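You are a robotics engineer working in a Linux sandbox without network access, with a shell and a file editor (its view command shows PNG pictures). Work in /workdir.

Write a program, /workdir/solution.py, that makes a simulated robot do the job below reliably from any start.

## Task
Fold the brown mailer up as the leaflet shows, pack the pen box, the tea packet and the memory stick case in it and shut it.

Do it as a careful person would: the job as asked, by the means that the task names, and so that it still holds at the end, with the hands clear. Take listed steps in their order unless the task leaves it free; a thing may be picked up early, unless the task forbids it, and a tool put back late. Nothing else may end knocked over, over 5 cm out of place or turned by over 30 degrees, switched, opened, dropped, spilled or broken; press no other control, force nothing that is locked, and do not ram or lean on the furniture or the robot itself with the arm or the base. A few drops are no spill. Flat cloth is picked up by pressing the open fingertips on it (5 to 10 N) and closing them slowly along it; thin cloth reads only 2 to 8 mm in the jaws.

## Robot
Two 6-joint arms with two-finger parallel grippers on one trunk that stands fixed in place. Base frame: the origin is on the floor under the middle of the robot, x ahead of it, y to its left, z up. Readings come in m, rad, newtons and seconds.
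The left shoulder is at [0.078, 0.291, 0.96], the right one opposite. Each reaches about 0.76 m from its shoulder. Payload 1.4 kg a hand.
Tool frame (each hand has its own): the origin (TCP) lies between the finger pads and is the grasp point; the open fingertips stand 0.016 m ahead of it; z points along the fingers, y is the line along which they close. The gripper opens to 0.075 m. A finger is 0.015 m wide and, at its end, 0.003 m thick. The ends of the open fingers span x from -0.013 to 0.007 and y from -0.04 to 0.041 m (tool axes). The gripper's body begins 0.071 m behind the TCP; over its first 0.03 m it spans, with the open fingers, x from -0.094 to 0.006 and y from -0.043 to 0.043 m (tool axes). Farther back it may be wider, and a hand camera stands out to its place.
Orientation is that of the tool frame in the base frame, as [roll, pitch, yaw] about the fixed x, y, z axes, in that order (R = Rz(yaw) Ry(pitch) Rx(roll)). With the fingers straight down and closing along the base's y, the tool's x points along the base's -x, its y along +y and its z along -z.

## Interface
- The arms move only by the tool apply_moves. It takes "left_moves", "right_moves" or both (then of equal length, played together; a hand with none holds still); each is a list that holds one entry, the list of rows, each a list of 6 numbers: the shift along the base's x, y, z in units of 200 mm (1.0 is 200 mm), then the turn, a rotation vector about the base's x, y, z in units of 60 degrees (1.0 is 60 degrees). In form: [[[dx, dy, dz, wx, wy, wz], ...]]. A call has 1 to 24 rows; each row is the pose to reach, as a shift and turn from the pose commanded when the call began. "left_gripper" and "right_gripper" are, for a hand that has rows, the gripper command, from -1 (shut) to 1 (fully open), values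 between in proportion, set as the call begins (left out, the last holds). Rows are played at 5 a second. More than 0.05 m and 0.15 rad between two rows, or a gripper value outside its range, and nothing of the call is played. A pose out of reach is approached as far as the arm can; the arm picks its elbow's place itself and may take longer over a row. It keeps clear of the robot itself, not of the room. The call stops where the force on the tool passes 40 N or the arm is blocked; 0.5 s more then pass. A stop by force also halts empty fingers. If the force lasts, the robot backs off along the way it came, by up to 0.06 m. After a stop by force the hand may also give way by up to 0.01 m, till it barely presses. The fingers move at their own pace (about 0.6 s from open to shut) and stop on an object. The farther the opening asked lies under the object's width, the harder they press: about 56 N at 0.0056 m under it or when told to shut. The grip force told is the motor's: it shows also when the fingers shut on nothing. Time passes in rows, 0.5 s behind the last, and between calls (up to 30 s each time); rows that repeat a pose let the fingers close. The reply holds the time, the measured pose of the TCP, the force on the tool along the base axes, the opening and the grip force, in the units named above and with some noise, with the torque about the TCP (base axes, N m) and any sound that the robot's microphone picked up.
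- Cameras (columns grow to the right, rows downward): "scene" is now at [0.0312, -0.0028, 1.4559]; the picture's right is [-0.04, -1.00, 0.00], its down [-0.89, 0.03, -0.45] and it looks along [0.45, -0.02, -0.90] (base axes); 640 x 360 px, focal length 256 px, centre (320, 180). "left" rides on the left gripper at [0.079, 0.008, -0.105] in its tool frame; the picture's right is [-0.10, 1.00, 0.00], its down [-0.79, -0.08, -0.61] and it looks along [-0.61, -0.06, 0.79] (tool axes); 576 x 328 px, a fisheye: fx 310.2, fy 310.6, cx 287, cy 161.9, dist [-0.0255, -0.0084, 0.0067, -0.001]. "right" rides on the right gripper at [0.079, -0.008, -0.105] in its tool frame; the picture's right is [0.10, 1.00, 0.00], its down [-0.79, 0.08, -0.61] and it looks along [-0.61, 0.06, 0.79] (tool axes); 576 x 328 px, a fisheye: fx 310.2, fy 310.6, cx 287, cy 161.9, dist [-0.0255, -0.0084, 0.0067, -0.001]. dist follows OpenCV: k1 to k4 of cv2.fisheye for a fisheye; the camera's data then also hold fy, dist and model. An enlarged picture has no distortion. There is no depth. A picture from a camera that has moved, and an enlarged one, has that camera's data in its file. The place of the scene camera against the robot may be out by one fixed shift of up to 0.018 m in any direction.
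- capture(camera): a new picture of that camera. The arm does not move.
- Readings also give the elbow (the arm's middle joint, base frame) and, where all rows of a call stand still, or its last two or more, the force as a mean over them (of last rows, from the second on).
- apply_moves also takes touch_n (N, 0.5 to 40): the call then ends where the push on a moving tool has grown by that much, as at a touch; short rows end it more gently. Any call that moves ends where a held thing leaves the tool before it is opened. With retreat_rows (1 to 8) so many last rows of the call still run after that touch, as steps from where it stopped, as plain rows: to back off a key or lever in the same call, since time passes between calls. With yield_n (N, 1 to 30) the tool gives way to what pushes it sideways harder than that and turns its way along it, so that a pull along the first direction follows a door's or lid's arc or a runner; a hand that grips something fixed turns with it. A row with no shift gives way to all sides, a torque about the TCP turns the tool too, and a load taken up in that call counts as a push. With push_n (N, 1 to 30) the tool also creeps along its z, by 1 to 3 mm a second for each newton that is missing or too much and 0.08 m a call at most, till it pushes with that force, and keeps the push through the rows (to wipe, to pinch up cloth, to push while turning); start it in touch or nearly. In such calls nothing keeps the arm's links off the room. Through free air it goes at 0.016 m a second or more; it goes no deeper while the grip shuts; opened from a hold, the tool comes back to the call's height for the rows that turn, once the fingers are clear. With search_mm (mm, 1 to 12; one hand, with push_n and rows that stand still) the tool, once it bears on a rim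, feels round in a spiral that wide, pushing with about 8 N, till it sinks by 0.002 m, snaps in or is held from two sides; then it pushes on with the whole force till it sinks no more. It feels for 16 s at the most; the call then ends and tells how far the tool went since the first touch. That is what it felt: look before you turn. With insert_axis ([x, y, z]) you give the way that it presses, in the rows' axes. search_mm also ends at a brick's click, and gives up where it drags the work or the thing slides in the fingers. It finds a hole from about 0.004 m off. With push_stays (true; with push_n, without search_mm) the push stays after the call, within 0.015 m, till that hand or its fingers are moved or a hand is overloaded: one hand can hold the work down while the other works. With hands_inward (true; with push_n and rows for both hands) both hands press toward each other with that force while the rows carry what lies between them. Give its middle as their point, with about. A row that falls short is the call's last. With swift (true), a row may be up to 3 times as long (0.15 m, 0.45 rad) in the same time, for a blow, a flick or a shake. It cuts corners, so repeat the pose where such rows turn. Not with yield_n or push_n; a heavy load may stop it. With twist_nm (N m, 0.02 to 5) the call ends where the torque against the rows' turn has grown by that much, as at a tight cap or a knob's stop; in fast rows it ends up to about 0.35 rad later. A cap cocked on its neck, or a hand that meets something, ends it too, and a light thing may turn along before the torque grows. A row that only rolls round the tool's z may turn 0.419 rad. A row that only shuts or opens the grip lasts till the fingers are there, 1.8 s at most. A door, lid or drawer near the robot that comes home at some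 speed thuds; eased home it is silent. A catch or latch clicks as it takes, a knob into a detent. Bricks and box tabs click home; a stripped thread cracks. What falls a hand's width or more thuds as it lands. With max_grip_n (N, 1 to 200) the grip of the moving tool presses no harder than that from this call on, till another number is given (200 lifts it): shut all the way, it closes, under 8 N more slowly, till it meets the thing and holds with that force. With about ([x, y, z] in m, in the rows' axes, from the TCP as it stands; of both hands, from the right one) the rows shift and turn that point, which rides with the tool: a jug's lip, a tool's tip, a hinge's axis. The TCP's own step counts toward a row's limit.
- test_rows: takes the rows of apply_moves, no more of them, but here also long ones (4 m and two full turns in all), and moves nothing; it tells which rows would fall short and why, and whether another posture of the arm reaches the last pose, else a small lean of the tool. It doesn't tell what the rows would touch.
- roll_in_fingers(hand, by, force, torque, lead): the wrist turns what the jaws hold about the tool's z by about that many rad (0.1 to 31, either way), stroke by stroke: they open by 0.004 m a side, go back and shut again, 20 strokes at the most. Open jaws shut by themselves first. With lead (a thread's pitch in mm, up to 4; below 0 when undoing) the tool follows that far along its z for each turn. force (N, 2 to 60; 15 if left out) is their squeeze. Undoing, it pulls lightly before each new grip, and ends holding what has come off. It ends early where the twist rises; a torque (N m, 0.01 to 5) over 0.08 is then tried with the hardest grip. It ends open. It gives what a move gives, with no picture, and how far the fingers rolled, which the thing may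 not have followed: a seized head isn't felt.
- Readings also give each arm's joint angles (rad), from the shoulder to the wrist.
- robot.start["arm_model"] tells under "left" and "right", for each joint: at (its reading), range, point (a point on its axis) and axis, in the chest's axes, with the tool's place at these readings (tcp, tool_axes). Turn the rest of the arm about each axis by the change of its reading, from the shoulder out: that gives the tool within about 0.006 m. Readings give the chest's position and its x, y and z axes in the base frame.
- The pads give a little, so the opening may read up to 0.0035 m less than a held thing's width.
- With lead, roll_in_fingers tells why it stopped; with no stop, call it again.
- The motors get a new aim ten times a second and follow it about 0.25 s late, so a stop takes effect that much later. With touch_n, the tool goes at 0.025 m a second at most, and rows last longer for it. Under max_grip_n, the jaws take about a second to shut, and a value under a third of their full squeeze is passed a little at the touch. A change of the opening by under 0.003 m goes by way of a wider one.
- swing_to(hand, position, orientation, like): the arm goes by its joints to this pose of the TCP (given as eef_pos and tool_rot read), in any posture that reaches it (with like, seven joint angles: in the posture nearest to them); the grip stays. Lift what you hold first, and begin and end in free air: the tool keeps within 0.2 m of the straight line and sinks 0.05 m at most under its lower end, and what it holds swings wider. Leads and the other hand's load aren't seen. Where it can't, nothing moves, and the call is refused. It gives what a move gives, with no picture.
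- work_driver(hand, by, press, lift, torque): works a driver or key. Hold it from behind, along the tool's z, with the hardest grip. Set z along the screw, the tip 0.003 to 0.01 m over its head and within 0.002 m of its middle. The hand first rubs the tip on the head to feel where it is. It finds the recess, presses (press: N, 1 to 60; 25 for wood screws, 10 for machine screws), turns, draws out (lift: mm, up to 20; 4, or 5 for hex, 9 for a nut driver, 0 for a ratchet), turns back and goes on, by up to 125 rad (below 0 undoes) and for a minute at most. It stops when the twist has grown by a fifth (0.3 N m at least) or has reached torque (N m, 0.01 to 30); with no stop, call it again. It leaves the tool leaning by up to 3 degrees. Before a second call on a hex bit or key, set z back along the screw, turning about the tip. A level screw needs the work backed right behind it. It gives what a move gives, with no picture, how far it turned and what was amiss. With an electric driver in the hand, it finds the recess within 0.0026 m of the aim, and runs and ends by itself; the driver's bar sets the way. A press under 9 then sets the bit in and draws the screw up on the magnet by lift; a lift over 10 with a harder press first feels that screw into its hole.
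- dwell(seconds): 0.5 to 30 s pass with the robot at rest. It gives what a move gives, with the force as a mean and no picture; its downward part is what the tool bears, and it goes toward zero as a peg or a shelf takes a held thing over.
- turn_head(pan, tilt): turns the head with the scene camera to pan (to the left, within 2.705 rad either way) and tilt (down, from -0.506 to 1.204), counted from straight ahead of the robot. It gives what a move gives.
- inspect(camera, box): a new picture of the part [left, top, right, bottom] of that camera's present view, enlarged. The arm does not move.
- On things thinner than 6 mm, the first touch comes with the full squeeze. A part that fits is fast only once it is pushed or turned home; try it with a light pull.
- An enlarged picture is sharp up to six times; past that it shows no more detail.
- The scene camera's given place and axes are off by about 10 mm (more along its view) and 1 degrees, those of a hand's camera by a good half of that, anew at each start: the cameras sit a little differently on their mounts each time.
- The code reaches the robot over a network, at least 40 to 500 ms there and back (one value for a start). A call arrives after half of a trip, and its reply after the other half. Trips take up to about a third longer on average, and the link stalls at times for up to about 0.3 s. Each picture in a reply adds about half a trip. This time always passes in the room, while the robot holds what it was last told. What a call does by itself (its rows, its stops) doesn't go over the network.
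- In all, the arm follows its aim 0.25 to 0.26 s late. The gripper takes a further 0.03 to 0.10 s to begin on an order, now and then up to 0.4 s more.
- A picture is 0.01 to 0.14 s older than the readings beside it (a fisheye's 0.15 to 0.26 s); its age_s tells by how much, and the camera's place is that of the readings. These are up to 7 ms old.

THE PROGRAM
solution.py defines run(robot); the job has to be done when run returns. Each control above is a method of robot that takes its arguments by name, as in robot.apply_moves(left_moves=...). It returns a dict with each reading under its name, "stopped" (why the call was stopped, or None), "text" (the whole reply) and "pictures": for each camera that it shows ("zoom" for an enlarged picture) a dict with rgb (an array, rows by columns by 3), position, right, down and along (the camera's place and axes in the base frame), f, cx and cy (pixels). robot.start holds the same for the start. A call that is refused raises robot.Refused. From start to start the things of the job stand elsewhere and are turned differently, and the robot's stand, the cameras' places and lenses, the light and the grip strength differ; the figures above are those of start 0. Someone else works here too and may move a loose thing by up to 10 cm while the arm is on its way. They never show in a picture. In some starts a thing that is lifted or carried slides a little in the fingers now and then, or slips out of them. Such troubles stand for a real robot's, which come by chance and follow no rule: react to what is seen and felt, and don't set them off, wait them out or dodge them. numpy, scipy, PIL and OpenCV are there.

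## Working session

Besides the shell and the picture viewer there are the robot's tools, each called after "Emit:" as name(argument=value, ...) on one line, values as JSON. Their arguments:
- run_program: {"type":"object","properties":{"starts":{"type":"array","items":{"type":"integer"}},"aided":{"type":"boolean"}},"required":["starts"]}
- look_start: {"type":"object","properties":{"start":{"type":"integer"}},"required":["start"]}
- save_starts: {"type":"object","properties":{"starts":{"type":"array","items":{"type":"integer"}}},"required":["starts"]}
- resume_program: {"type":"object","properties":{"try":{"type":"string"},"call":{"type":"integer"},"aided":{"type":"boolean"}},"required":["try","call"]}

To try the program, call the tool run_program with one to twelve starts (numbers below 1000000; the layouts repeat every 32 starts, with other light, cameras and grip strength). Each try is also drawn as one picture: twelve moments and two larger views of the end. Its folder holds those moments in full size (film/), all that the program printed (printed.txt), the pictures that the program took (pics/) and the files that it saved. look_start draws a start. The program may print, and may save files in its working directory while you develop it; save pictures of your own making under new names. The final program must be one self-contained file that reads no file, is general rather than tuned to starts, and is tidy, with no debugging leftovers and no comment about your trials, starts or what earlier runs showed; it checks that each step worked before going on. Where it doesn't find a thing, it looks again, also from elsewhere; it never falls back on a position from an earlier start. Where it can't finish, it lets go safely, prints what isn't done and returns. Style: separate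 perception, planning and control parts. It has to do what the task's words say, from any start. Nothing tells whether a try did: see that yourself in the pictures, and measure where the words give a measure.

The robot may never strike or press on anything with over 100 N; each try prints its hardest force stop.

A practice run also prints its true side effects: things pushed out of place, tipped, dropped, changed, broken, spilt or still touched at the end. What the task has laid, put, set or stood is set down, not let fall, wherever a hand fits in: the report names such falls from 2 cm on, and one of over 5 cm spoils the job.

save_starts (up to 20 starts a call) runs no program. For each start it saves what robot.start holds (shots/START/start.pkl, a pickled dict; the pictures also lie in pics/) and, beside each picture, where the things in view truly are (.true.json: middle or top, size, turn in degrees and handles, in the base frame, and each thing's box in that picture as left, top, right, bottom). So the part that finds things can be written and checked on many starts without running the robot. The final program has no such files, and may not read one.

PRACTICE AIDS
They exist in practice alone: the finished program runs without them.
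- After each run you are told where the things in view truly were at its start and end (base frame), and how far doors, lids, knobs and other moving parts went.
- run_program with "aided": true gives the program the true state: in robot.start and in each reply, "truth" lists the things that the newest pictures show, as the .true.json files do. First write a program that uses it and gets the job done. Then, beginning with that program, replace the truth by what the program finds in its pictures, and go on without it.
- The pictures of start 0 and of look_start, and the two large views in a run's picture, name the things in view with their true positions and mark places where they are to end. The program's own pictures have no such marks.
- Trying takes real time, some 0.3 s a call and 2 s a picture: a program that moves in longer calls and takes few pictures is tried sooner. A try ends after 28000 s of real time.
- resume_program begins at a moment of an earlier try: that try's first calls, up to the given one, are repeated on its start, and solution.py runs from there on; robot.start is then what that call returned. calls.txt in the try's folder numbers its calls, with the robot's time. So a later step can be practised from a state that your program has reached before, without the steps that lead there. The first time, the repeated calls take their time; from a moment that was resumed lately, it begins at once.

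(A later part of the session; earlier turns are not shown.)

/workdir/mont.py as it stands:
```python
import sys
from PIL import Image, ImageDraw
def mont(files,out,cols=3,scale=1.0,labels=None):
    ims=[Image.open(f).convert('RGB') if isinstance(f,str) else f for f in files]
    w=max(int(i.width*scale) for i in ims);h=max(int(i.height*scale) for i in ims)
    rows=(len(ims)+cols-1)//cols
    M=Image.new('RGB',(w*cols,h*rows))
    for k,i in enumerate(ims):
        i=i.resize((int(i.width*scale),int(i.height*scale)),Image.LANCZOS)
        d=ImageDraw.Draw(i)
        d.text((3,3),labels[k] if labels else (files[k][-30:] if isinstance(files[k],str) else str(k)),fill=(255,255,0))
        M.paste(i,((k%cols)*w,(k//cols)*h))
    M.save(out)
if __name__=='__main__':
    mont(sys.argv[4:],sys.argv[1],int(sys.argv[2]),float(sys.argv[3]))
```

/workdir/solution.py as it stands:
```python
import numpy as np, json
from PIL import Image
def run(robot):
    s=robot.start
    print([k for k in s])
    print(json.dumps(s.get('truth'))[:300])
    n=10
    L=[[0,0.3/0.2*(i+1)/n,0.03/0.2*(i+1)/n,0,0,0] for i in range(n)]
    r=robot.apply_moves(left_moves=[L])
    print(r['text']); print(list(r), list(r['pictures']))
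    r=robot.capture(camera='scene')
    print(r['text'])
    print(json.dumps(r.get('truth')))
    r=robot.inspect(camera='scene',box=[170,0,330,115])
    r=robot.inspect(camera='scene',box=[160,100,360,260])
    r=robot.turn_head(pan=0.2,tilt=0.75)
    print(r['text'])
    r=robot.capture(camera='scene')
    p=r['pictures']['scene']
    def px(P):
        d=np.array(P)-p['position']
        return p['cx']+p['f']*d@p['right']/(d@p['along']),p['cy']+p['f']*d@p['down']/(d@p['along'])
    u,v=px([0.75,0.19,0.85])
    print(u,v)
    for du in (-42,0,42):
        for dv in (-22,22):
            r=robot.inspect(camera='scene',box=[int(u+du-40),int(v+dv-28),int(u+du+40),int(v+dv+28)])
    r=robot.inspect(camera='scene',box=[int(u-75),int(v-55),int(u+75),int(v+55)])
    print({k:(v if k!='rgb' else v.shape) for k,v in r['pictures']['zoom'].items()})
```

```bash
cd /workdir; ls runs runs/003_start0 runs/003_start0/*/; cat runs/003_start0/calls.txt; head -c 2500 runs/003_start0/printed.txt
```

```text
runs:
003_start0

runs/003_start0:
calls.txt
film
film.png
pics
printed.txt
solution.py

runs/003_start0/film/:
00_0s.png
01_0s.png
02_2s.png
03_2s.png
04_2s.png
05_2s.png
06_4s.png
07_4s.png
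08_4s.png
09_4s.png
10_6s.png
11_6s.png

runs/003_start0/pics/:
000_left.json
000_left.png
000_right.json
000_right.png
000_scene.json
000_scene.png
002_scene.json
002_scene.png
003_zoom.json
003_zoom.png
004_zoom.json
004_zoom.png
006_scene.json
006_scene.png
007_zoom.json
007_zoom.png
008_zoom.json
008_zoom.png
009_zoom.json
009_zoom.png
010_zoom.json
010_zoom.png
011_zoom.json
011_zoom.png
012_zoom.json
012_zoom.png
013_zoom.json
013_zoom.png
1 2.2 s apply_moves
2 2.3 s capture
3 2.5 s inspect
4 2.7 s inspect
5 4.1 s turn_head
6 4.2 s capture
7 4.4 s inspect
8 4.6 s inspect
9 4.8 s inspect
10 5.0 s inspect
11 5.2 s inspect
12 5.4 s inspect
13 5.5 s inspect
['stopped', 'text', 'clock', 'left_eef_pos', 'left_tool_rot', 'left_ft_force', 'left_wrist_torque', 'left_gripper_width', 'left_grasp_force', 'left_joint angles', 'left_elbow', 'right_eef_pos', 'right_tool_rot', 'right_ft_force', 'right_wrist_torque', 'right_gripper_width', 'right_grasp_force', 'right_joint angles', 'right_elbow', 'chest position', 'chest axes', 'head pan, tilt', 'truth', 'pictures', 'arm_model']
[{"name": "brown mailer", "centre": [0.365, 0.202, 0.741], "size": [0.191, 0.108, 0.003], "yaw": -113.0, "tilt": 0, "foot_top_z": [0.74, 0.743]}, {"name": "pen box", "centre": [0.252, -0.191, 0.748], "size": [0.148, 0.042, 0.016], "yaw": -82.0, "tilt": 0, "foot_top_z": [0.74, 0.756]}, {"name": "brow
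clock: 2.2
left_eef_pos: [0.2971, 0.3686, 1.0327]
left_tool_rot: [3.136, -0.002, 3.141]
left_ft_force: [-2.0, 0.0, -1.6]
left_wrist_torque: [0.02, 0.01, 0.04]
left_gripper_width: 0.075
left_grasp_force: 0.0
left_joint angles: [-0.236, 0.084, 0.0, 1.527, 1.531, 1.576, -0.236]
left_elbow: [0.0988, 0.3095, 1.223]
left hand out of reach, approached as far as the arm can: row 8 (row 8: joint 4 at its end (1 is at the shoulder); short by 0.021 m and 0.0 rad)
right_eef_pos: [0.2613, -0.46, 1.0059]
right_tool_rot: [-3.127, 0.0, 3.14]
right_ft_force: [0.5, 0.3, 0.6]
right_wrist_torque: [-0.02, -0.01, 0.03]
right_gripper_width: 0.075
right_grasp_force: 0.0
right_joint angles: [-0.571, 0.075, 0.0, 1.644, 1.414, 1.583, -0.569]
right_elbow: [0.0943, -0.3192, 1.2209]
left joints allow a turn about the tool's z of: [1.745, -2.443]
chest position: [-0.0001, -0.0, 0.9601]
chest axes: [[1.0, 0.0, 0.0], [0.0, 1.0, 0.0], [0.0, 0.0, 1.0]]
head pan, tilt: [-0.037, 1.108]
['stopped', 'text', 'clock', 'left_eef_pos', 'left_tool_rot', 'left_ft_force', 'left_wrist_torque', 'left_gripper_width', 'left_grasp_force', 'left_joint angles', 'left_elbow', 'left hand out of reach, approached as far as the arm can', 'right_eef_pos', 'right_tool_rot', 'right_ft_force', 'right_wrist_torque', 'right_gripper_width', 'right_grasp_force', 'right_joint angles', 'right_elbow', "left joints allow a turn about the tool's z of", 'chest position', 'chest axes', 'head pan, tilt', 'truth', 'pictures'] []
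taken
[{"name": "brown mailer", "centre": [0.365, 0.202, 0.741], "size": [0.191, 0.108, 0.003], "yaw": -113.0, "tilt": 0, "foot_top_z": [0.74, 0.743]}, {"name": "pen box", "centre": [0.252, -0.191, 0.748], "size": [0.148, 0.042, 0.016], "yaw": -82.0, "tilt": 0, "foot_top_z": [0.74, 0.756]}, {"name": 
```

View /workdir/runs/003_start0/film.png

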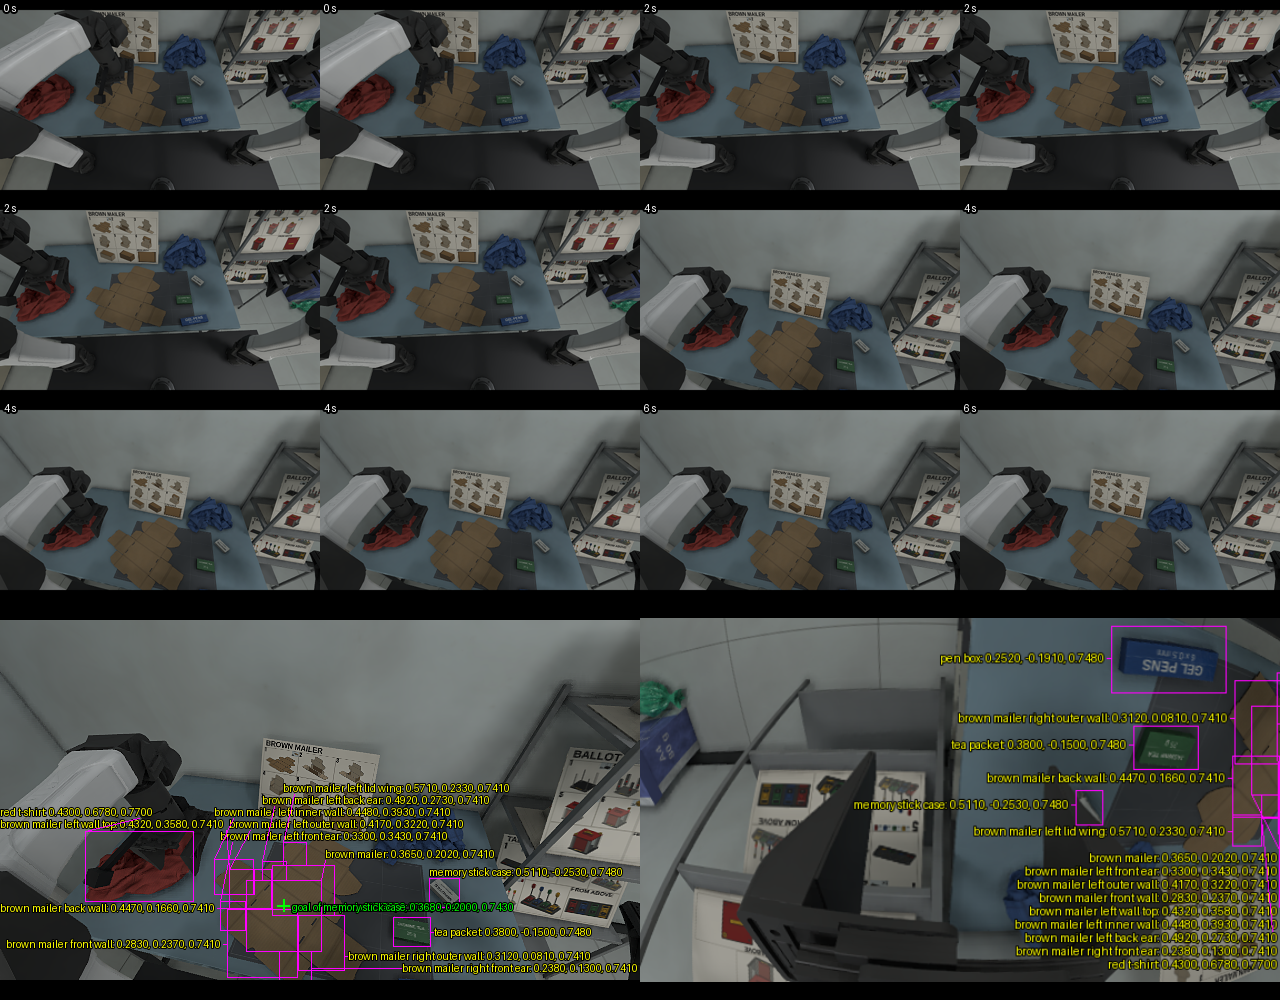

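```bash
cd /workdir; P=runs/003_start0/pics; python3 mont.py v/a.png 3 1 $P/007_zoom.png $P/009_zoom.png $P/011_zoom.png $P/008_zoom.png $P/010_zoom.png $P/012_zoom.png;  python3 mont.py v/b.png 1 2 $P/003_zoom.png $P/004_zoom.png
```

```text
(no output)
```

View /workdir/v/a.png

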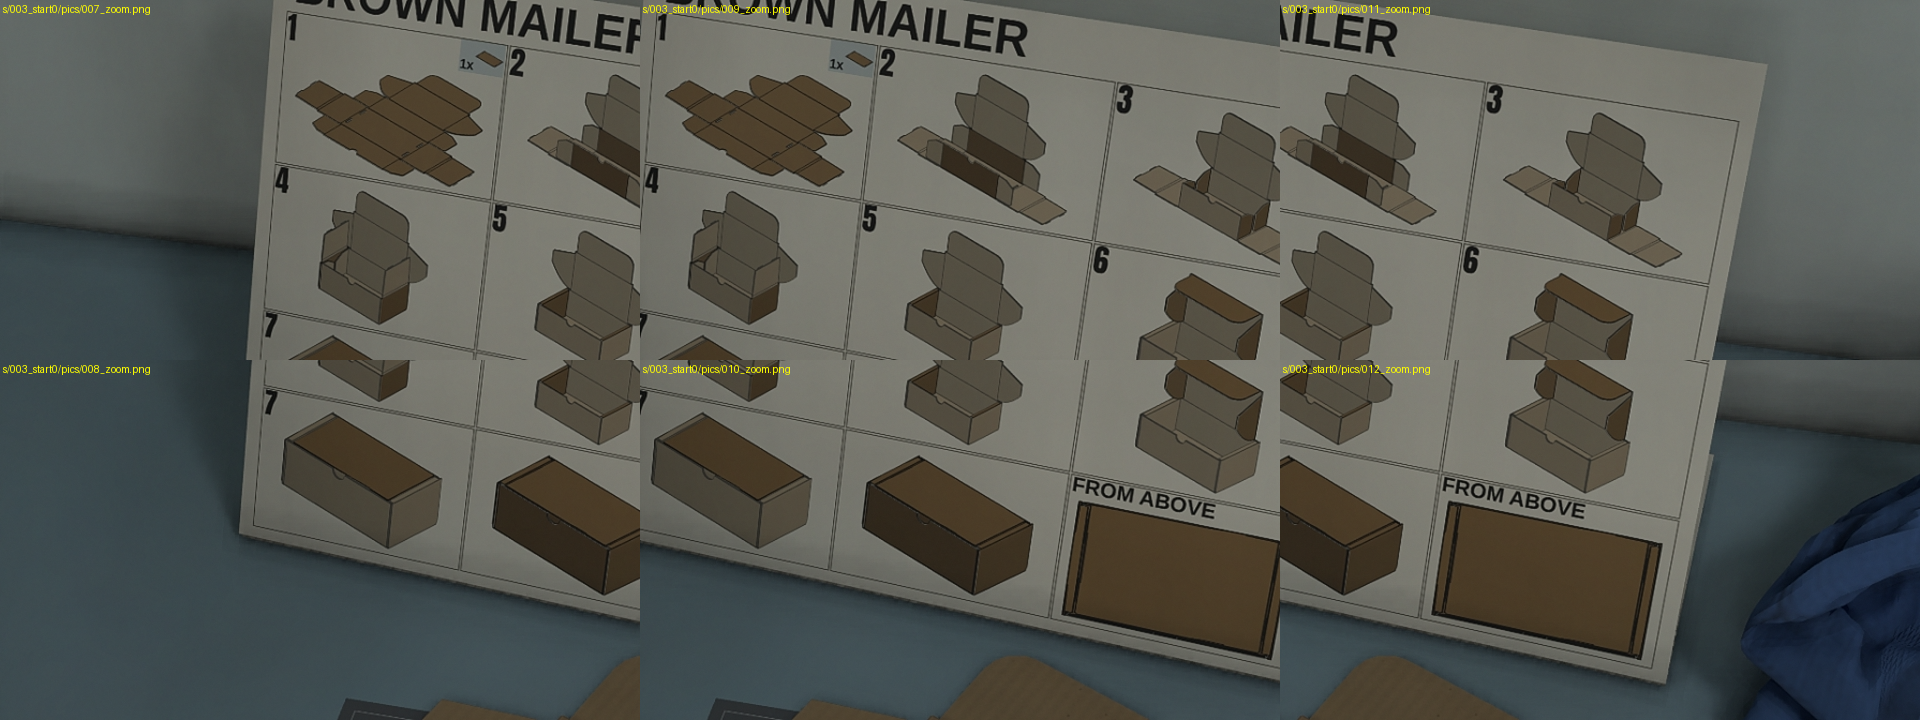

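View /workdir/v/b.png

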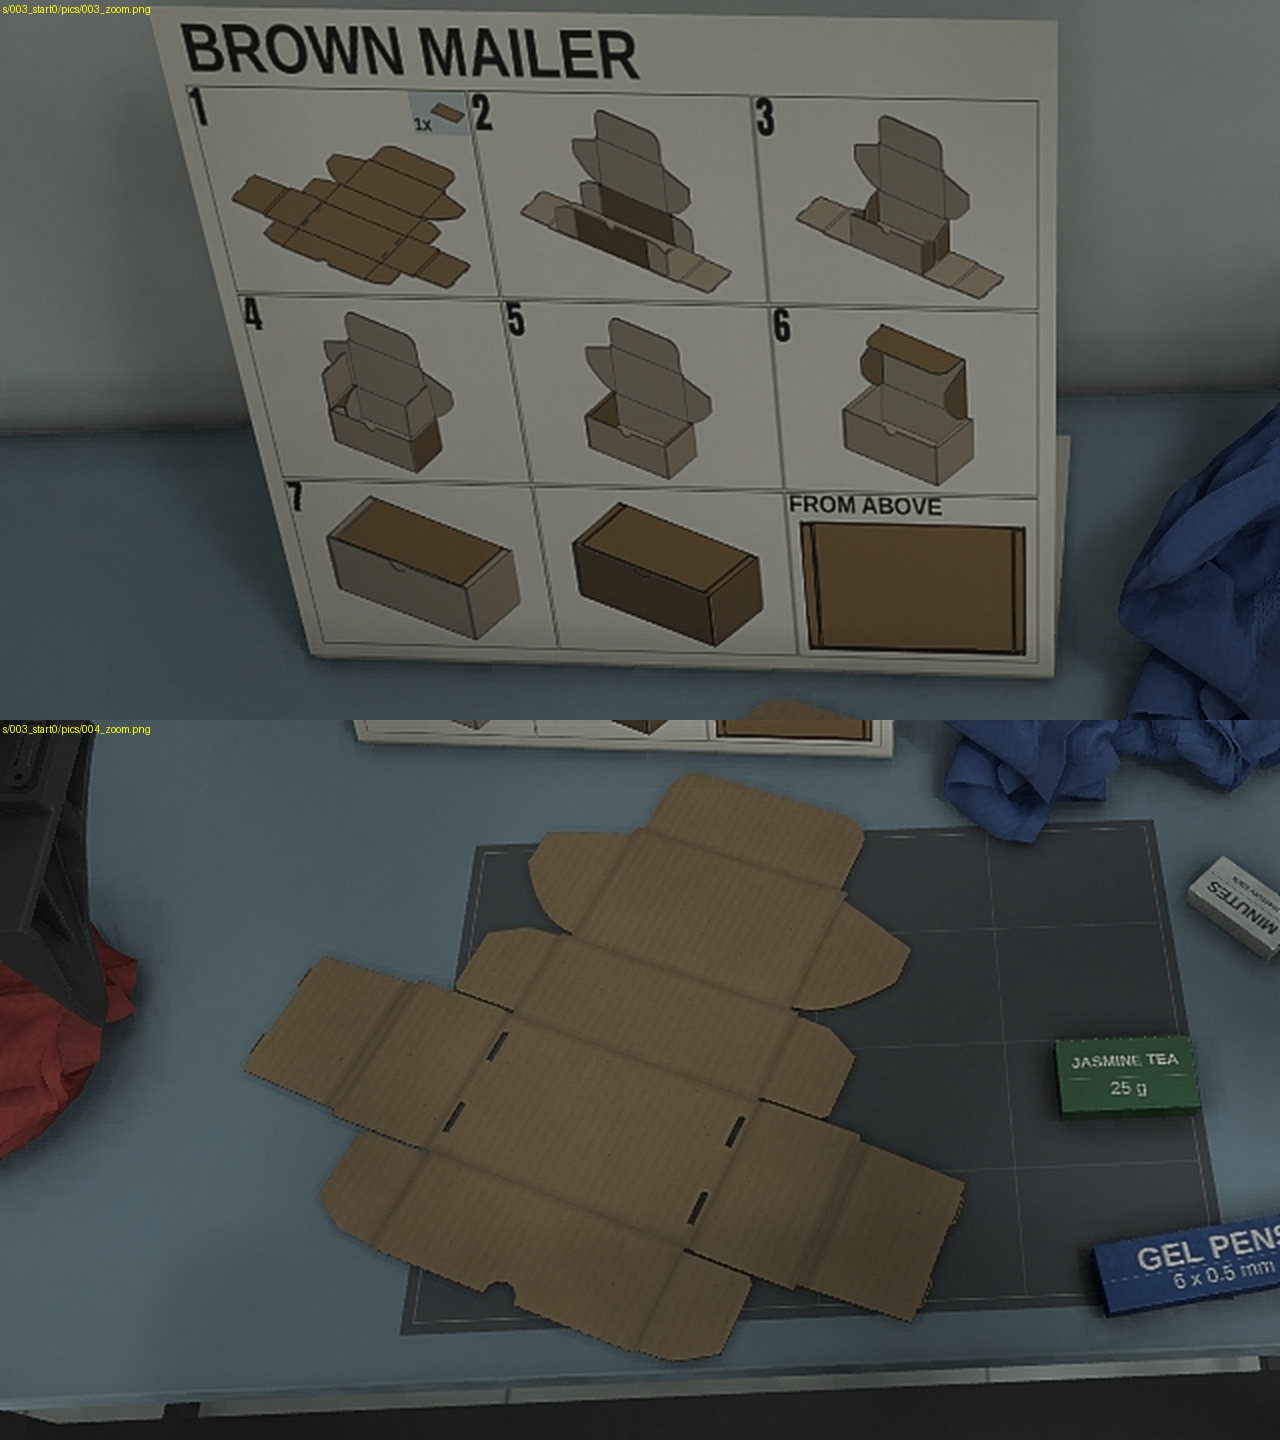

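```bash
cd /workdir; python3 - <<'E'
import json,pickle,numpy as np,collections
D=collections.defaultdict(lambda: collections.defaultdict(list))
for i in range(32):
    T={}
    for c in ('scene','left','right'):
        for t in json.load(open(f'shots/{i}/pics/000_{c}.true.json'))['things']: T[t['name']]=t
    m=T['brown mailer']; c=np.array(m['centre'])
    # refine yaw
    a=np.radians(m['yaw'])
    R=np.array([[np.cos(a),-np.sin(a),0],[np.sin(a),np.cos(a),0],[0,0,1]])
    for n,t in T.items():
        if 'mailer' in n:
            for k in ('centre','pivot','top'):
                if k in t: D[n][k].append(R.T@(np.array(t[k])-c))
            if 'handles' in t: D[n]['h'].append(R.T@(np.array(t['handles'][0])-c))
            if 'axis' in t: D[n]['axis'].append(R.T@(np.array(t['axis'])))
            if 'shut_open' in t: D[n]['so'].append(np.array(t['shut_open'])/1000)
        elif n not in ('pen box','tea packet','memory stick case'):
            D[n]['centre'].append(R.T@(np.array(t.get('centre',t.get('top')))-c))
np.set_printoptions(precision=1,suppress=True)
for n in sorted(D):
    print(n, {k:(str(np.mean(v,0)*1000),len(v)) for k,v in D[n].items()})
for i in range(32):
    s=pickle.load(open(f'shots/{i}/start.pkl','rb'))
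    p=s['pictures']['scene']
    print(i,s['left_eef_pos'],s['right_eef_pos'],s['chest position'],s['head pan, tilt'],p['f'],p['position'],s['pictures']['left']['f'], s['left_tool_rot'])
E
```

```text
brown mailer {'centre': ('[0. 0. 0.]', 32)}
brown mailer back wall {'centre': ('[ 0.  89.8  0. ]', 32), 'pivot': ('[-0.1 54.1  0. ]', 32), 'axis': ('[1000.6   -0.3    0. ]', 32), 'so': ('[90.  0.]', 32)}
brown mailer front wall {'centre': ('[ -0.1 -89.    0. ]', 32), 'pivot': ('[  0.1 -53.9   0. ]', 32), 'axis': ('[-1000.6     0.3     0. ]', 32), 'so': ('[90.  0.]', 32)}
brown mailer inside {'top': ('[0.  4.1 2. ]', 32)}
brown mailer left back ear {'centre': ('[-116.7   88.     0. ]', 17), 'pivot': ('[-92.6  90.2   0. ]', 17), 'h': ('[-134.6   84.3    0. ]', 17), 'axis': ('[  -0.6 1000.8    0. ]', 17), 'so': ('[90.  0.]', 17)}
brown mailer left front ear {'centre': ('[-116.5  -87.9    0. ]', 32), 'pivot': ('[-92.5 -90.2   0. ]', 32), 'h': ('[-134.4  -84.2    0. ]', 32), 'axis': ('[   0.3 1000.6    0. ]', 32), 'so': ('[90.  0.]', 32)}
brown mailer left inner wall {'centre': ('[-208.5   -0.3    0. ]', 4), 'pivot': ('[-173.5    0.1    0. ]', 4), 'h': ('[-236.     0.2    0. ]', 4), 'axis': ('[  -1.1 1000.8    0. ]', 4), 'so': ('[90.  0.]', 4)}
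brown mailer left outer wall {'centre': ('[-131.5    0.1    0. ]', 32), 'pivot': ('[-95.8   0.1   0. ]', 32), 'axis': ('[   0.3 1000.6    0. ]', 32), 'so': ('[90.  0.]', 32)}
brown mailer left wall top {'centre': ('[-170.4   -0.     0. ]', 18), 'pivot': ('[-167.    -0.1    0. ]', 18), 'axis': ('[  -0.3 1000.6    0. ]', 18), 'so': ('[90.  0.]', 18)}
brown mailer lid {'centre': ('[  0.2 177.6   0. ]', 13), 'pivot': ('[  0.2 124.9   0. ]', 13), 'axis': ('[1000.6   -0.8    0. ]', 13), 'so': ('[90.  0.]', 13)}
brown mailer right back ear {'centre': ('[116.4  88.1   0. ]', 29), 'pivot': ('[92.5 90.3  0. ]', 29), 'h': ('[134.5  84.3   0. ]', 29), 'axis': ('[   -0.7 -1000.4     0. ]', 29), 'so': ('[90.  0.]', 29)}
brown mailer right front ear {'centre': ('[116.5 -88.1   0. ]', 32), 'pivot': ('[ 92.3 -90.3   0. ]', 32), 'h': ('[134.3 -84.2   0. ]', 32), 'axis': ('[   -0.3 -1000.6     0. ]', 32), 'so': ('[90.  0.]', 32)}
brown mailer right inner wall {'centre': ('[208.6  -0.    0. ]', 32), 'pivot': ('[173.6  -0.    0. ]', 32), 'h': ('[235.9   0.1   0. ]', 32), 'axis': ('[   -0.3 -1000.6     0. ]', 32), 'so': ('[90.  0.]', 32)}
brown mailer right lid wing {'centre': ('[111.  176.9   0. ]', 15), 'pivot': ('[ 84.9 175.8   0. ]', 15), 'h': ('[138.8 186.6   0. ]', 15), 'axis': ('[   -1.3 -1000.5     0. ]', 15), 'so': ('[90.  0.]', 15)}
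brown mailer right outer wall {'centre': ('[131.3  -0.    0. ]', 32), 'pivot': ('[95.7  0.   0. ]', 32), 'axis': ('[   -0.3 -1000.6     0. ]', 32), 'so': ('[90.  0.]', 32)}
brown mailer right wall top {'centre': ('[170.4   0.1   0. ]', 32), 'pivot': ('[166.7  -0.    0. ]', 32), 'axis': ('[   -0.3 -1000.6     0. ]', 32), 'so': ('[90.  0.]', 32)}
0 [0.2986, 0.1479, 1.0128] [0.261, -0.4601, 1.0059] [-0.0001, -0.0, 0.9601] [-0.037, 1.108] 255.8 [ 0.  -0.   1.5] 310.2 [-3.138, -0.003, 3.138]
1 [0.2725, 0.0269, 0.953] [0.3386, -0.2455, 0.9775] [-0.0001, 0.0, 0.9601] [-0.134, 1.075] 277.0 [ 0.  -0.   1.5] 310.2 [3.141, 0.007, 3.138]
2 [0.2916, 0.163, 1.0193] [0.2771, -0.4424, 1.0187] [0.0001, -0.0, 0.9601] [0.099, 1.065] 248.4 [0.  0.  1.5] 310.2 [-3.14, -0.002, 3.14]
3 [0.3053, 0.1357, 0.9991] [0.3588, -0.1638, 0.9522] [0.0, 0.0, 0.96] [-0.01, 1.011] 281.9 [ 0.  -0.   1.5] 310.2 [3.138, 0.003, 3.136]
4 [0.3352, 0.2112, 0.9522] [0.3239, -0.0803, 0.9522] [0.0002, 0.0002, 0.9599] [0.037, 0.941] 224.0 [0.  0.  1.5] 310.2 [3.141, 0.009, -3.141]
5 [0.3184, 0.1025, 0.9525] [0.348, -0.1851, 0.9521] [-0.0, 0.0001, 0.96] [0.087, 1.138] 257.7 [0.  0.  1.5] 310.2 [3.141, 0.004, 3.138]
6 [0.3111, 0.1177, 0.9525] [0.2568, -0.4677, 0.9722] [-0.0001, -0.0001, 0.9602] [0.229, 1.044] 234.8 [0.  0.  1.5] 310.2 [-3.137, -0.002, 3.136]
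7 [0.3758, 0.2336, 0.9525] [0.2927, -0.4183, 0.9776] [0.0001, -0.0, 0.9598] [-0.021, 1.161] 291.3 [ 0.  -0.   1.5] 310.2 [-3.139, -0.002, 3.141]
8 [0.3232, 0.088, 0.9523] [0.3365, -0.2058, 0.983] [0.0001, -0.0001, 0.9599] [-0.157, 0.953] 244.0 [ 0.  -0.   1.5] 310.2 [3.14, 0.005, 3.14]
9 [0.2704, 0.0385, 1.001] [0.3608, -0.2662, 0.9524] [-0.0001, 0.0002, 0.96] [-0.209, 1.035] 270.9 [ 0.  -0.   1.5] 310.2 [-3.133, 0.002, 3.138]
10 [0.3135, 0.1117, 0.9895] [0.359, -0.1632, 0.9525] [-0.0, 0.0001, 0.9602] [0.101, 1.122] 215.9 [0.  0.  1.5] 310.2 [-3.138, -0.002, 3.138]
11 [0.257, 0.0951, 1.0134] [0.3079, -0.1281, 0.9951] [-0.0001, -0.0001, 0.96] [-0.188, 1.127] 225.7 [ 0.  -0.   1.5] 310.2 [-3.131, 0.005, 3.138]
12 [0.2733, 0.0137, 0.9532] [0.2116, -0.5078, 1.0148] [0.0001, 0.0001, 0.96] [-0.393, 1.131] 233.9 [ 0.  -0.   1.5] 310.2 [-3.14, 0.005, 3.138]
13 [0.3047, 0.137, 0.9927] [0.2619, -0.4593, 0.9864] [-0.0001, -0.0002, 0.9602] [0.216, 1.086] 287.6 [0.  0.  1.5] 310.2 [-3.135, 0.0, 3.14]
14 [0.3144, 0.1109, 0.9527] [0.3422, -0.1964, 0.9523] [0.0001, 0.0, 0.96] [-0.152, 1.098] 258.5 [ 0.  -0.   1.5] 310.2 [-3.135, 0.002, 3.138]
15 [0.301, 0.1417, 1.0095] [0.2548, -0.4666, 1.0075] [0.0001, -0.0, 0.9599] [0.201, 1.121] 248.7 [0.  0.  1.5] 310.2 [-3.137, -0.003, 3.136]
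16 [0.262, 0.0771, 0.9967] [0.309, -0.2454, 1.0115] [0.0, 0.0001, 0.9601] [-0.351, 1.164] 280.0 [ 0.  -0.   1.5] 310.2 [-3.136, 0.001, 3.138]
17 [0.2735, 0.015, 0.9533] [0.35, -0.2617, 0.9527] [-0.0, 0.0001, 0.9602] [-0.394, 1.1] 251.7 [ 0.  -0.   1.5] 310.2 [-3.141, 0.007, 3.138]
18 [0.3566, 0.1715, 0.9527] [0.3071, -0.1316, 0.9527] [-0.0, 0.0001, 0.96] [0.014, 1.112] 291.1 [0.  0.  1.5] 310.2 [3.138, 0.003, 3.14]
19 [0.2658, 0.0673, 1.0042] [0.2985, -0.5574, 0.9526] [-0.0001, -0.0001, 0.9601] [-0.264, 1.084] 271.0 [ 0.  -0.   1.5] 310.2 [3.131, 0.003, 3.131]
20 [0.268, 0.0552, 0.9529] [0.2445, -0.4874, 0.985] [0.0001, 0.0, 0.9598] [-0.274, 1.084] 227.9 [ 0.  -0.   1.5] 310.2 [-3.142, 0.005, 3.138]
21 [0.3686, 0.2516, 0.9523] [0.2953, -0.4089, 0.9776] [0.0001, 0.0001, 0.9601] [0.176, 1.169] 226.4 [0.  0.  1.5] 310.2 [3.136, 0.003, 3.14]
22 [0.2704, 0.0342, 0.9533] [0.2724, -0.578, 0.9532] [0.0, -0.0, 0.96] [-0.375, 1.082] 242.8 [ 0.  -0.   1.5] 310.2 [-3.135, -0.002, 3.138]
23 [0.3099, 0.1223, 0.9792] [0.3099, -0.5413, 0.9517] [-0.0, 0.0001, 0.96] [-0.11, 0.993] 276.8 [ 0.  -0.   1.5] 310.2 [-3.134, 0.0, 3.138]
24 [0.3008, 0.1447, 0.9896] [0.3131, -0.1095, 0.9521] [-0.0001, -0.0001, 0.9599] [-0.03, 1.065] 237.6 [ 0.  -0.   1.5] 310.2 [-3.136, 0.0, 3.14]
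25 [0.3613, 0.1602, 0.9527] [0.3048, -0.1347, 0.9931] [0.0001, -0.0, 0.96] [0.054, 1.091] 249.6 [0.  0.  1.5] 310.2 [3.14, 0.005, 3.138]
26 [0.2623, 0.073, 1.0058] [0.3414, -0.1969, 0.9524] [-0.0, 0.0002, 0.9599] [-0.185, 1.178] 218.4 [ 0.  -0.   1.5] 310.2 [-3.136, -0.002, 3.136]
27 [0.3766, 0.2459, 0.9524] [0.2776, -0.4404, 0.9958] [0.0001, -0.0001, 0.9601] [-0.089, 1.033] 222.0 [ 0.  -0.   1.5] 310.2 [-3.135, 0.0, 3.14]
28 [0.3075, 0.1271, 0.9524] [0.3553, -0.1712, 0.9527] [0.0001, 0.0002, 0.96] [0.262, 1.117] 215.3 [0.  0.  1.5] 310.2 [-3.137, -0.002, 3.136]
29 [0.2728, 0.0293, 0.9529] [0.26, -0.5859, 0.9531] [-0.0, 0.0002, 0.9601] [0.201, 1.033] 217.8 [0.  0.  1.5] 310.2 [-3.136, 0.009, 3.137]
30 [0.3179, 0.1041, 0.9725] [0.3473, -0.1868, 0.952] [-0.0001, 0.0001, 0.96] [-0.049, 1.07] 251.4 [ 0.  -0.   1.5] 310.2 [3.138, 0.0, 3.14]
31 [0.3469, 0.1876, 0.9523] [0.3149, -0.106, 0.9522] [0.0, -0.0, 0.9598] [-0.021, 1.051] 247.1 [ 0.  -0.   1.5] 310.2 [-3.136, 0.0, 3.14]
```

```bash
cd /workdir; python3 -c "import mujoco" ; python3 -c "import matplotlib"; pip list 2>/dev/null; which gcc g++ cc
```

```text
Traceback (most recent call last):
  File "<string>", line 1, in <module>
    import matplotlib
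ModuleNotFoundError: No module named 'matplotlib'
which: no gcc in (/usr/local/sbin:/usr/local/bin:/usr/sbin:/usr/bin:/sbin:/bin)
which: no g++ in (/usr/local/sbin:/usr/local/bin:/usr/sbin:/usr/bin:/sbin:/bin)
which: no cc in (/usr/local/sbin:/usr/local/bin:/usr/sbin:/usr/bin:/sbin:/bin)
```

```bash
cd /workdir; mkdir -p dev; cat > dev/kin0.py <<'E'
import pickle,numpy as np
from scipy.spatial.transform import Rotation as Rot
np.set_printoptions(precision=4,suppress=True)
def fk_all(m,q):
    R=np.eye(3);t=np.zeros(3);pts=[];ax=[]
    for a,p,w,qq in zip(m['at'],m['point'],m['axis'],q):
        p=np.array(p);w=np.array(w)
        pts.append(R@p+t);ax.append(R@w)
        if np.linalg.norm(w)<.5: continue
        r=Rot.from_rotvec(w/np.linalg.norm(w)*(qq-a)).as_matrix()
        t=R@(p-r@p)+t;R=R@r
    return np.array(pts),np.array(ax),R@np.array(m['tcp'])+t,R@np.array(m['tool_axes']).T
for i in (0,5,21):
  s=pickle.load(open(f'shots/{i}/start.pkl','rb'))
  for h in ('left','right'):
    P,A,t,R=fk_all(s['arm_model'][h],[0,0,0,np.pi/2,np.pi/2,np.pi/2,0])
    print(h,P[[0,1,3,4,5,6]].tolist().__repr__()[:0],np.round(P[[0,1,3,4,5,6]],4).tolist(),np.round(A[[0,1,3,4,5,6]],3).tolist(),t,np.round(R,4).tolist())
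E
python3 dev/kin0.py
```

```text
left  [[0.06, 0.3, -0.0409], [0.08, 0.2999, 0.0], [0.08, 0.3, 0.264], [0.325, 0.3, 0.324], [0.3645, 0.3, 0.25], [0.325, 0.3, 0.2147]] [[0.0, 0.0, -1.0], [0.0, 1.0, 0.0], [0.0, 1.0, 0.0], [0.0, 1.0, 0.0], [1.0, -0.0, -0.0], [-0.0, 0.0, 1.0]] [0.281  0.3    0.0836] [[-1.0, -0.0001, 0.0], [-0.0001, 1.0, -0.0001], [0.0, -0.0001, -1.0]]
right  [[0.06, -0.3, -0.0409], [0.08, -0.3, 0.0], [0.08, -0.3, 0.264], [0.3251, -0.3, 0.324], [0.3646, -0.3, 0.25], [0.3251, -0.3, 0.2147]] [[0.0, 0.0, 1.0], [-0.0, 1.0, 0.0], [-0.0, 1.0, 0.0], [-0.0, 1.0, -0.0], [-1.0, -0.0, -0.0], [0.0, 0.0, -1.0]] [ 0.281  -0.2999  0.0837] [[-1.0, -0.0001, 0.0], [-0.0001, 1.0, 0.0], [-0.0, 0.0, -1.0]]
left  [[0.06, 0.3, -0.0409], [0.08, 0.2999, 0.0], [0.08, 0.3, 0.264], [0.325, 0.2999, 0.324], [0.3645, 0.3, 0.25], [0.325, 0.3, 0.2147]] [[0.0, 0.0, -1.0], [0.0, 1.0, 0.0], [0.0, 1.0, 0.0], [0.0, 1.0, 0.0], [1.0, -0.0, -0.0], [0.0, 0.0, 1.0]] [0.281  0.3    0.0836] [[-1.0, 0.0, -0.0], [0.0, 1.0, -0.0], [0.0, -0.0001, -1.0]]
right  [[0.06, -0.3, -0.0409], [0.08, -0.3, 0.0], [0.08, -0.2999, 0.264], [0.325, -0.3, 0.324], [0.3645, -0.3, 0.25], [0.325, -0.2999, 0.2147]] [[0.0, 0.0, 1.0], [-0.0, 1.0, 0.0], [-0.0, 1.0, 0.0], [-0.0, 1.0, 0.0], [-1.0, -0.0, -0.0], [0.0, -0.0, -1.0]] [ 0.281  -0.3     0.0837] [[-1.0, -0.0001, 0.0], [-0.0001, 1.0, -0.0001], [-0.0, -0.0001, -1.0]]
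left  [[0.06, 0.3, -0.0409], [0.08, 0.3, 0.0], [0.08, 0.3, 0.264], [0.325, 0.2999, 0.324], [0.3645, 0.3, 0.2501], [0.3249, 0.3, 0.2147]] [[0.0, 0.0, -1.0], [0.0, 1.0, 0.0], [0.0, 1.0, 0.0], [0.0, 1.0, 0.0], [1.0, -0.0, 0.0], [-0.0, 0.0, 1.0]] [0.2811 0.3    0.0838] [[-1.0, 0.0, 0.0002], [0.0, 1.0, -0.0001], [-0.0002, -0.0001, -1.0]]
right  [[0.06, -0.3, -0.0409], [0.08, -0.3, 0.0], [0.0801, -0.3, 0.264], [0.3251, -0.2999, 0.324], [0.3645, -0.3, 0.25], [0.325, -0.2999, 0.2147]] [[0.0, 0.0, 1.0], [-0.0, 1.0, 0.0], [-0.0, 1.0, 0.0], [-0.0, 1.0, 0.0], [-1.0, -0.0, 0.0], [-0.0, 0.0, -1.0]] [ 0.281  -0.3     0.0837] [[-1.0, -0.0, -0.0001], [-0.0, 1.0, 0.0], [0.0001, 0.0, -1.0]]
```

```bash
cd /workdir; cat > dev/lib0.py <<'E'
import numpy as np, json, math, pickle
import cv2
from scipy.spatial.transform import Rotation as Rot, Slerp
np.set_printoptions(precision=4,suppress=True,linewidth=160)
rad=np.radians; deg=np.degrees
def unit(v):
    v=np.asarray(v,float); return v/np.linalg.norm(v)
def rotv(v): return Rot.from_rotvec(v).as_matrix()
def rotz(a): return rotv([0,0,a])
def vec(R): return Rot.from_matrix(R).as_rotvec()
def frame(z,x=None,y=None):
    z=unit(z)
    if x is not None:
        x=np.asarray(x,float); x=unit(x-z*(x@z)); y=np.cross(z,x)
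    else:
        y=np.asarray(y,float); y=unit(y-z*(y@z)); x=np.cross(y,z)
    return np.array([x,y,z]).T
SIDE={'left':1,'right':-1}
LO=np.array([-2.583,-1.536,0.035,-1.536,0.035,-2.059]);HI=np.array([3.019,2.059,3.054,1.536,3.107,2.059])
def ik(hand,p,R):
    """returns q (left-arm sign convention) and margin, or None"""
    W=p-R@np.array([0.044,0,0.1664])-np.array([0.06,0.3*SIDE[hand],0.96])
    az=math.atan2(W[1],W[0]); er=np.array([math.cos(az),math.sin(az),0]); n=np.array([-er[1],er[0],0])
    a=R[:,2]; pitch=math.atan2(-a[2],a@er)
    r=W@er-0.02-0.074*math.cos(pitch); h=W[2]+0.074*math.sin(pitch)
    L1,L2=0.264,math.hypot(.245,.06); d=math.hypot(r,h)
    if d>L1+L2: return None,(L1+L2-d)*10
    if d<0.05: return None,-1
    e1=math.atan2(h,r)+math.acos((L1*L1+d*d-L2*L2)/(2*L1*d))
    e2=math.atan2(h,r)-math.acos((L2*L2+d*d-L1*L1)/(2*L2*d))
    q2=math.pi/2-e1; fp=-(e2-math.atan2(.06,.245))
    q3=fp-q2+math.pi/2; q4=pitch-fp
    q5=math.pi/2+math.asin(np.clip(a@n,-1,1))
    dd=er*math.cos(pitch)-np.array([0,0,math.sin(pitch)])
    ax5=np.cross(dd,n)
    q6=math.atan2(np.cross(-ax5,R[:,0])@(-a),-ax5@R[:,0])
    q=np.array([-az*SIDE[hand],q2,q3,q4,q5,q6*SIDE[hand]])
    m=min((q-LO).min(),(HI-q).min(),(L1+L2-d)*10)
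    return q,m
class Bot:
    def __init__(s,robot):
        s.r=robot; s.last=robot.start; s.truth={}
        s.note(robot.start)
        s.cmd={h:s.pose(h) for h in SIDE}
        s.n=0
    def note(s,r):
        if 'left_eef_pos' in r: s.last=r
        for t in r.get('truth') or []: s.truth[t['name'].replace('brown mailer ','')]=t
        return r
    def pose(s,h):
        return np.array(s.last[h+'_eef_pos']),Rot.from_euler('xyz',s.last[h+'_tool_rot']).as_matrix()
    def go(s,left=None,right=None,step=0.03,turn=0.12,lg=None,rg=None,hold=0,quiet=False,**kw):
        """left/right: list of (p,R) waypoints"""
        paths={h:(w if isinstance(w,list) else [w]) for h,w in (('left',left),('right',right)) if w is not None}
        K=max(len(w) for w in paths.values())
        rows={h:[] for h in paths}; cur={h:s.cmd[h] for h in paths}
        for k in range(K):
            nx={h:paths[h][min(k,len(paths[h])-1)] for h in paths}
            n=max(1,*[int(math.ceil(max(np.linalg.norm(nx[h][0]-cur[h][0])/step,np.linalg.norm(vec(nx[h][1]@cur[h][1].T))/turn)-1e-6)) for h in paths])
            for h in paths:
                w=vec(nx[h][1]@cur[h][1].T)
                for i in range(1,n+1): rows[h].append((cur[h][0]+(nx[h][0]-cur[h][0])*i/n,rotv(w*i/n)@cur[h][1]))
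            cur=nx
        for h in paths: rows[h]+=[rows[h][-1]]*hold
        N=len(next(iter(rows.values())))
        for a in range(0,N,24):
            args=dict(kw)
            for h in paths:
                p0,R0=s.cmd[h]
                args[h+'_moves']=[[list((p-p0)/0.2)+list(vec(R@R0.T)/rad(60)) for p,R in rows[h][a:a+24]]]
            if lg is not None: args['left_gripper']=lg
            if rg is not None: args['right_gripper']=rg
            r=s.note(s.r.apply_moves(**args)); s.n+=1
            for h in paths: s.cmd[h]=rows[h][a:a+24][-1]
            extra=[l for l in r['text'].split('\n') if not l.startswith(('clock','left_','right_','chest','head','left joints','right joints','truth','[{'))]
            if extra: print('  !!',extra)
            bad=r['stopped'] or any('out of reach' in k for k in r)
            if bad:
                for h in paths: s.cmd[h]=s.pose(h)
                break
        if not quiet:
            for h in paths: s.show(h)
        return r
    def show(s,h):
        p,R=s.pose(h); cp,cR=s.cmd[h]
        print(f"{s.last['clock']:6.1f} {h[0]} p",p,'err',np.round((p-cp)*1000,1),np.round(deg(vec(R@cR.T)),1),'F',s.last[h+'_ft_force'],'w',s.last[h+'_gripper_width'])
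    def zoom(s,P,half=0.1,cam='scene'):
        p=s.scene
        d=np.array(P)-p['position']; z=d@p['along']
        u,v=p['cx']+p['f']*d@p['right']/z,p['cy']+p['f']*d@p['down']/z
        w=min(p['f']*half/z,319);h=w*9/16
        u=min(max(u,w),640-w);v=min(max(v,h),360-h)
        return s.note(s.r.inspect(camera='scene',box=[int(u-w),int(v-h),int(u+w),int(v+h)]))['pictures']['zoom']
    def head(s,pan,tilt):
        s.note(s.r.turn_head(pan=pan,tilt=tilt)); s.scene=s.cap('scene')
    def cap(s,c): return s.note(s.r.capture(camera=c))['pictures'][c]
    def angles(s): print('   ANG',{k:t['now'] for k,t in s.truth.items() if 'now' in t and abs(t['now'])>0.5},s.truth['brown mailer']['centre'],s.truth['brown mailer']['yaw'],s.truth['brown mailer']['tilt'])
DOWN=frame([0,0,-1],x=[-1,0,0])
E
cat > dev/t_ik.py <<'E'
exec(open('dev/lib0.py').read())
for i in (0,5):
  s=pickle.load(open(f'shots/{i}/start.pkl','rb'))
  for h in SIDE:
    print(ik(h,np.array(s[h+'_eef_pos']),Rot.from_euler('xyz',s[h+'_tool_rot']).as_matrix()),s[h+'_joint angles'])
E
python3 dev/t_ik.py
```

```text
(array([0.4918, 0.1956, 1.4797, 1.4672, 1.5662, 0.4882]), np.float64(0.06880268373188647)) [0.49, 0.194, 0.0, 1.482, 1.468, 1.567, 0.489]
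(array([-0.572 ,  0.0744,  1.6452,  1.4141,  1.5585, -0.5705]), np.float64(0.1219049937022536)) [-0.572, 0.075, 0.0, 1.644, 1.414, 1.583, -0.571]
(array([0.5802, 0.343 , 1.5297, 1.2659, 1.5735, 0.5766]), np.float64(0.27009450247611877)) [0.579, 0.342, 0.0, 1.531, 1.265, 1.573, 0.576]
(array([0.3316, 0.3061, 1.5812, 1.2531, 1.5742, 0.3311]), np.float64(0.28286626479353405)) [0.332, 0.307, 0.0, 1.58, 1.253, 1.567, 0.33]
```

```bash
cd /workdir; cat > dev/e1.py <<'E'
def run(robot):
    b=Bot(robot); b.scene=robot.start['pictures']['scene']
    b.go(left=(np.array([0.33,0.45,0.98]),rotz(0.5)@DOWN))
    b.head(0,1.05)
    A=b.scene['along']
    P=b.scene['position']+A*0.5
    # side view (y axis along the view), then x axis along the view
    z=unit(np.cross(A,[0,1,0]))*0+np.array([0,1,0.])
    for R,g in ((frame(z,y=-A),-1),(frame(z,x=-A),-1),(frame(z,x=-A),1)):
        print(ik('right',P,R))
        r=robot.swing_to(hand='right',position=list(P),orientation=list(Rot.from_matrix(R).as_euler('xyz')))
        b.note(r); b.cmd['right']=(P,R)
        b.go(right=(P,R),rg=g,hold=4)
        p,R=b.pose('right')
        b.zoom(p-R[:,2]*0.05,0.13); b.zoom(p-R[:,2]*0.015,0.06)
        print('POSE',p,R.tolist())
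        b.cap('right')
    b.go(right=(np.array([0.36,-0.1,0.9]),DOWN),rg=-1)
    b.cap('right')
    p0=b.cmd['right'][0]
    for ax in range(3):
        for d in (1,2,3,4,6,8,6,4,3,2,1,0,-2,-4,0):
            p=p0.copy();p[ax]+=d/1000
            b.go(right=(p,DOWN))
E
cat dev/lib0.py dev/e1.py > solution.py
```

```text
(no output)
```

Emit:
run_program(starts=[1], aided=true)

```text
start 1: the program crashed; ended at 10 s after 9 calls; force stops 0; side effects: none; picture: runs/004_start1/film.png
truly, at the start (base frame, m): brown mailer middle [0.323, 0.083, 0.741], turned -93.0 degrees; pen box middle [0.316, -0.385, 0.748], turned -179.0 degrees; brown mailer inside top [0.327, 0.083, 0.743], turned -93.0 degrees; tea packet middle [0.38, -0.25, 0.748], turned -90.0 degrees; memory stick case middle [0.522, -0.243, 0.748], turned 29.0 degrees; brown mailer front wall middle [0.234, 0.087, 0.741], turned to 0.0 degrees (shut 90.0, open 0.0); brown mailer right front ear middle [0.23, -0.029, 0.741], turned to -0.0 degrees (shut 90.0, open 0.0); brown mailer right outer wall middle [0.318, -0.048, 0.741], turned to -0.0 degrees (shut 90.0, open 0.0); brown mailer right wall top middle [0.316, -0.087, 0.741], turned to 0.0 degrees (shut 90.0, open 0.0); brown mailer right back ear middle [0.406, -0.037, 0.741], turned to 0.0 degrees (shut 90.0, open 0.0); brown mailer back wall middle [0.413, 0.079, 0.741], turned to -0.0 degrees (shut 90.0, open 0.0); brown mailer right inner wall middle [0.314, -0.125, 0.741], turned to 0.0 degrees (shut 90.0, open 0.0); brown mailer left front ear middle [0.241, 0.203, 0.741], turned to -0.0 degrees (shut 90.0, open 0.0); brown mailer left outer wall middle [0.329, 0.215, 0.741], turned to -0.0 degrees (shut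 90.0, open 0.0); brown mailer left back ear middle [0.417, 0.196, 0.741], turned to 0.0 degrees (shut 90.0, open 0.0); brown mailer left wall top middle [0.331, 0.253, 0.741], turned to 0.0 degrees (shut 90.0, open 0.0)
truly, at the end (base frame, m): brown mailer middle [0.323, 0.083, 0.741], turned -93.0 degrees; pen box middle [0.316, -0.385, 0.748], turned -179.0 degrees; brown mailer inside top [0.327, 0.083, 0.743], turned -93.0 degrees; tea packet middle [0.38, -0.25, 0.748], turned -90.0 degrees; memory stick case middle [0.522, -0.243, 0.748], turned 29.0 degrees; red t-shirt middle [0.43, 0.578, 0.77]; brown mailer left inner wall middle [0.333, 0.292, 0.741], turned to 0.0 degrees (shut 90.0, open 0.0); brown mailer right front ear middle [0.23, -0.029, 0.741], turned to -0.0 degrees (shut 90.0, open 0.0); brown mailer right outer wall middle [0.318, -0.048, 0.741], turned to -0.0 degrees (shut 90.0, open 0.0); brown mailer right wall top middle [0.316, -0.087, 0.741], turned to 0.0 degrees (shut 90.0, open 0.0); brown mailer left wall top middle [0.331, 0.253, 0.741], turned to 0.0 degrees (shut 90.0, open 0.0); brown mailer front wall middle [0.234, 0.087, 0.741], turned to 0.0 degrees (shut 90.0, open 0.0); brown mailer right inner wall middle [0.314, -0.125, 0.741], turned to 0.0 degrees (shut 90.0, open 0.0); brown mailer right back ear middle [0.406, -0.037, 0.741], turned to 0.0 degrees (shut 90.0, open 0.0); brown mailer left outer wall middle [0.329, 0.215, 0.741], turned to -0.0 degrees (shut 90.0, open 0.0); brown mailer back wall middle [0.413, 0.079, 0.741], turned to -0.0 degrees (shut 90.0, open 0.0)
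truly, parts that move: brown mailer front wall turns from 90 (shut) to 0 (open) degrees: 0 at the start, 0 to 0 on the way, 0 at the end; brown mailer right front ear turns from 90 (shut) to 0 (open) degrees: -0 at the start, -0 to -0 on the way, -0 at the end; brown mailer right outer wall turns from 90 (shut) to 0 (open) degrees: -0 at the start, -0 to -0 on the way, -0 at the end; brown mailer right wall top turns from 90 (shut) to 0 (open) degrees: 0 at the start, 0 to 0 on the way, 0 at the end; brown mailer right back ear turns from 90 (shut) to 0 (open) degrees: 0 at the start, 0 to 0 on the way, 0 at the end; brown mailer back wall turns from 90 (shut) to 0 (open) degrees: -0 at the start, -0 to -0 on the way, -0 at the end; brown mailer right inner wall turns from 90 (shut) to 0 (open) degrees: 0 at the start, 0 to 0 on the way, 0 at the end; brown mailer left front ear turns from 90 (shut) to 0 (open) degrees: -0 at the start, -0 to -0 on the way, -0 at the end
   3.9 l p [0.3305 0.4499 0.9803] err [ 0.5 -0.1  0.3] [-0.  -0.1 -0.1] F [-3.1, -1.5, -1.5] w 0.0752
(array([ 0.4692,  0.074 ,  2.5021, -1.0053,  2.6724,  1.0508]), np.float64(0.4346046561262522))
   9.0 r p [ 0.2865 -0.0004  1.0273] err [ 1.1 -0.4  0.6] [ 0.1  0.  -0.2] F [1.0, 0.5, 0.0] w 0.0
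POSE [ 0.2865 -0.0004  1.0273] [[-0.867813579143252, -0.49688258309553657, 0.0027000871996989972], [0.0031177669842308298, -1.1202745419873483e-05, 0.999995139689954], [-0.49688013784373675, 0.8678177795429209, 0.0015588860072136626]]
(array([ 0.4955,  0.2811,  2.6327, -1.343 ,  2.6461,  2.6216]), np.float64(-0.5625658866474139))
Traceback (most recent call last):
  File "solution.py", line 109, in run
    r=robot.swing_to(hand='right',position=list(P),orientation=list(Rot.from_matrix(R).as_euler('xyz')))
Refused: it found no way there; nothing moved
```

```bash
cd /workdir; P=runs/004_start1/pics; ls $P; python3 mont.py v/a.png 2 1.5 $P/*zoom.png $P/00[1-9]_right.png; sed -i 's/frame(z,x=-A)/frame(z,x=A)/g; s/((frame(z,y=-A),-1),/(/' dev/e1.py; cat dev/lib0.py dev/e1.py > solution.py
```

```text
000_left.json
000_left.png
000_right.json
000_right.png
000_scene.json
000_scene.png
004_scene.json
004_scene.png
007_zoom.json
007_zoom.png
008_zoom.json
008_zoom.png
009_right.json
009_right.png
```

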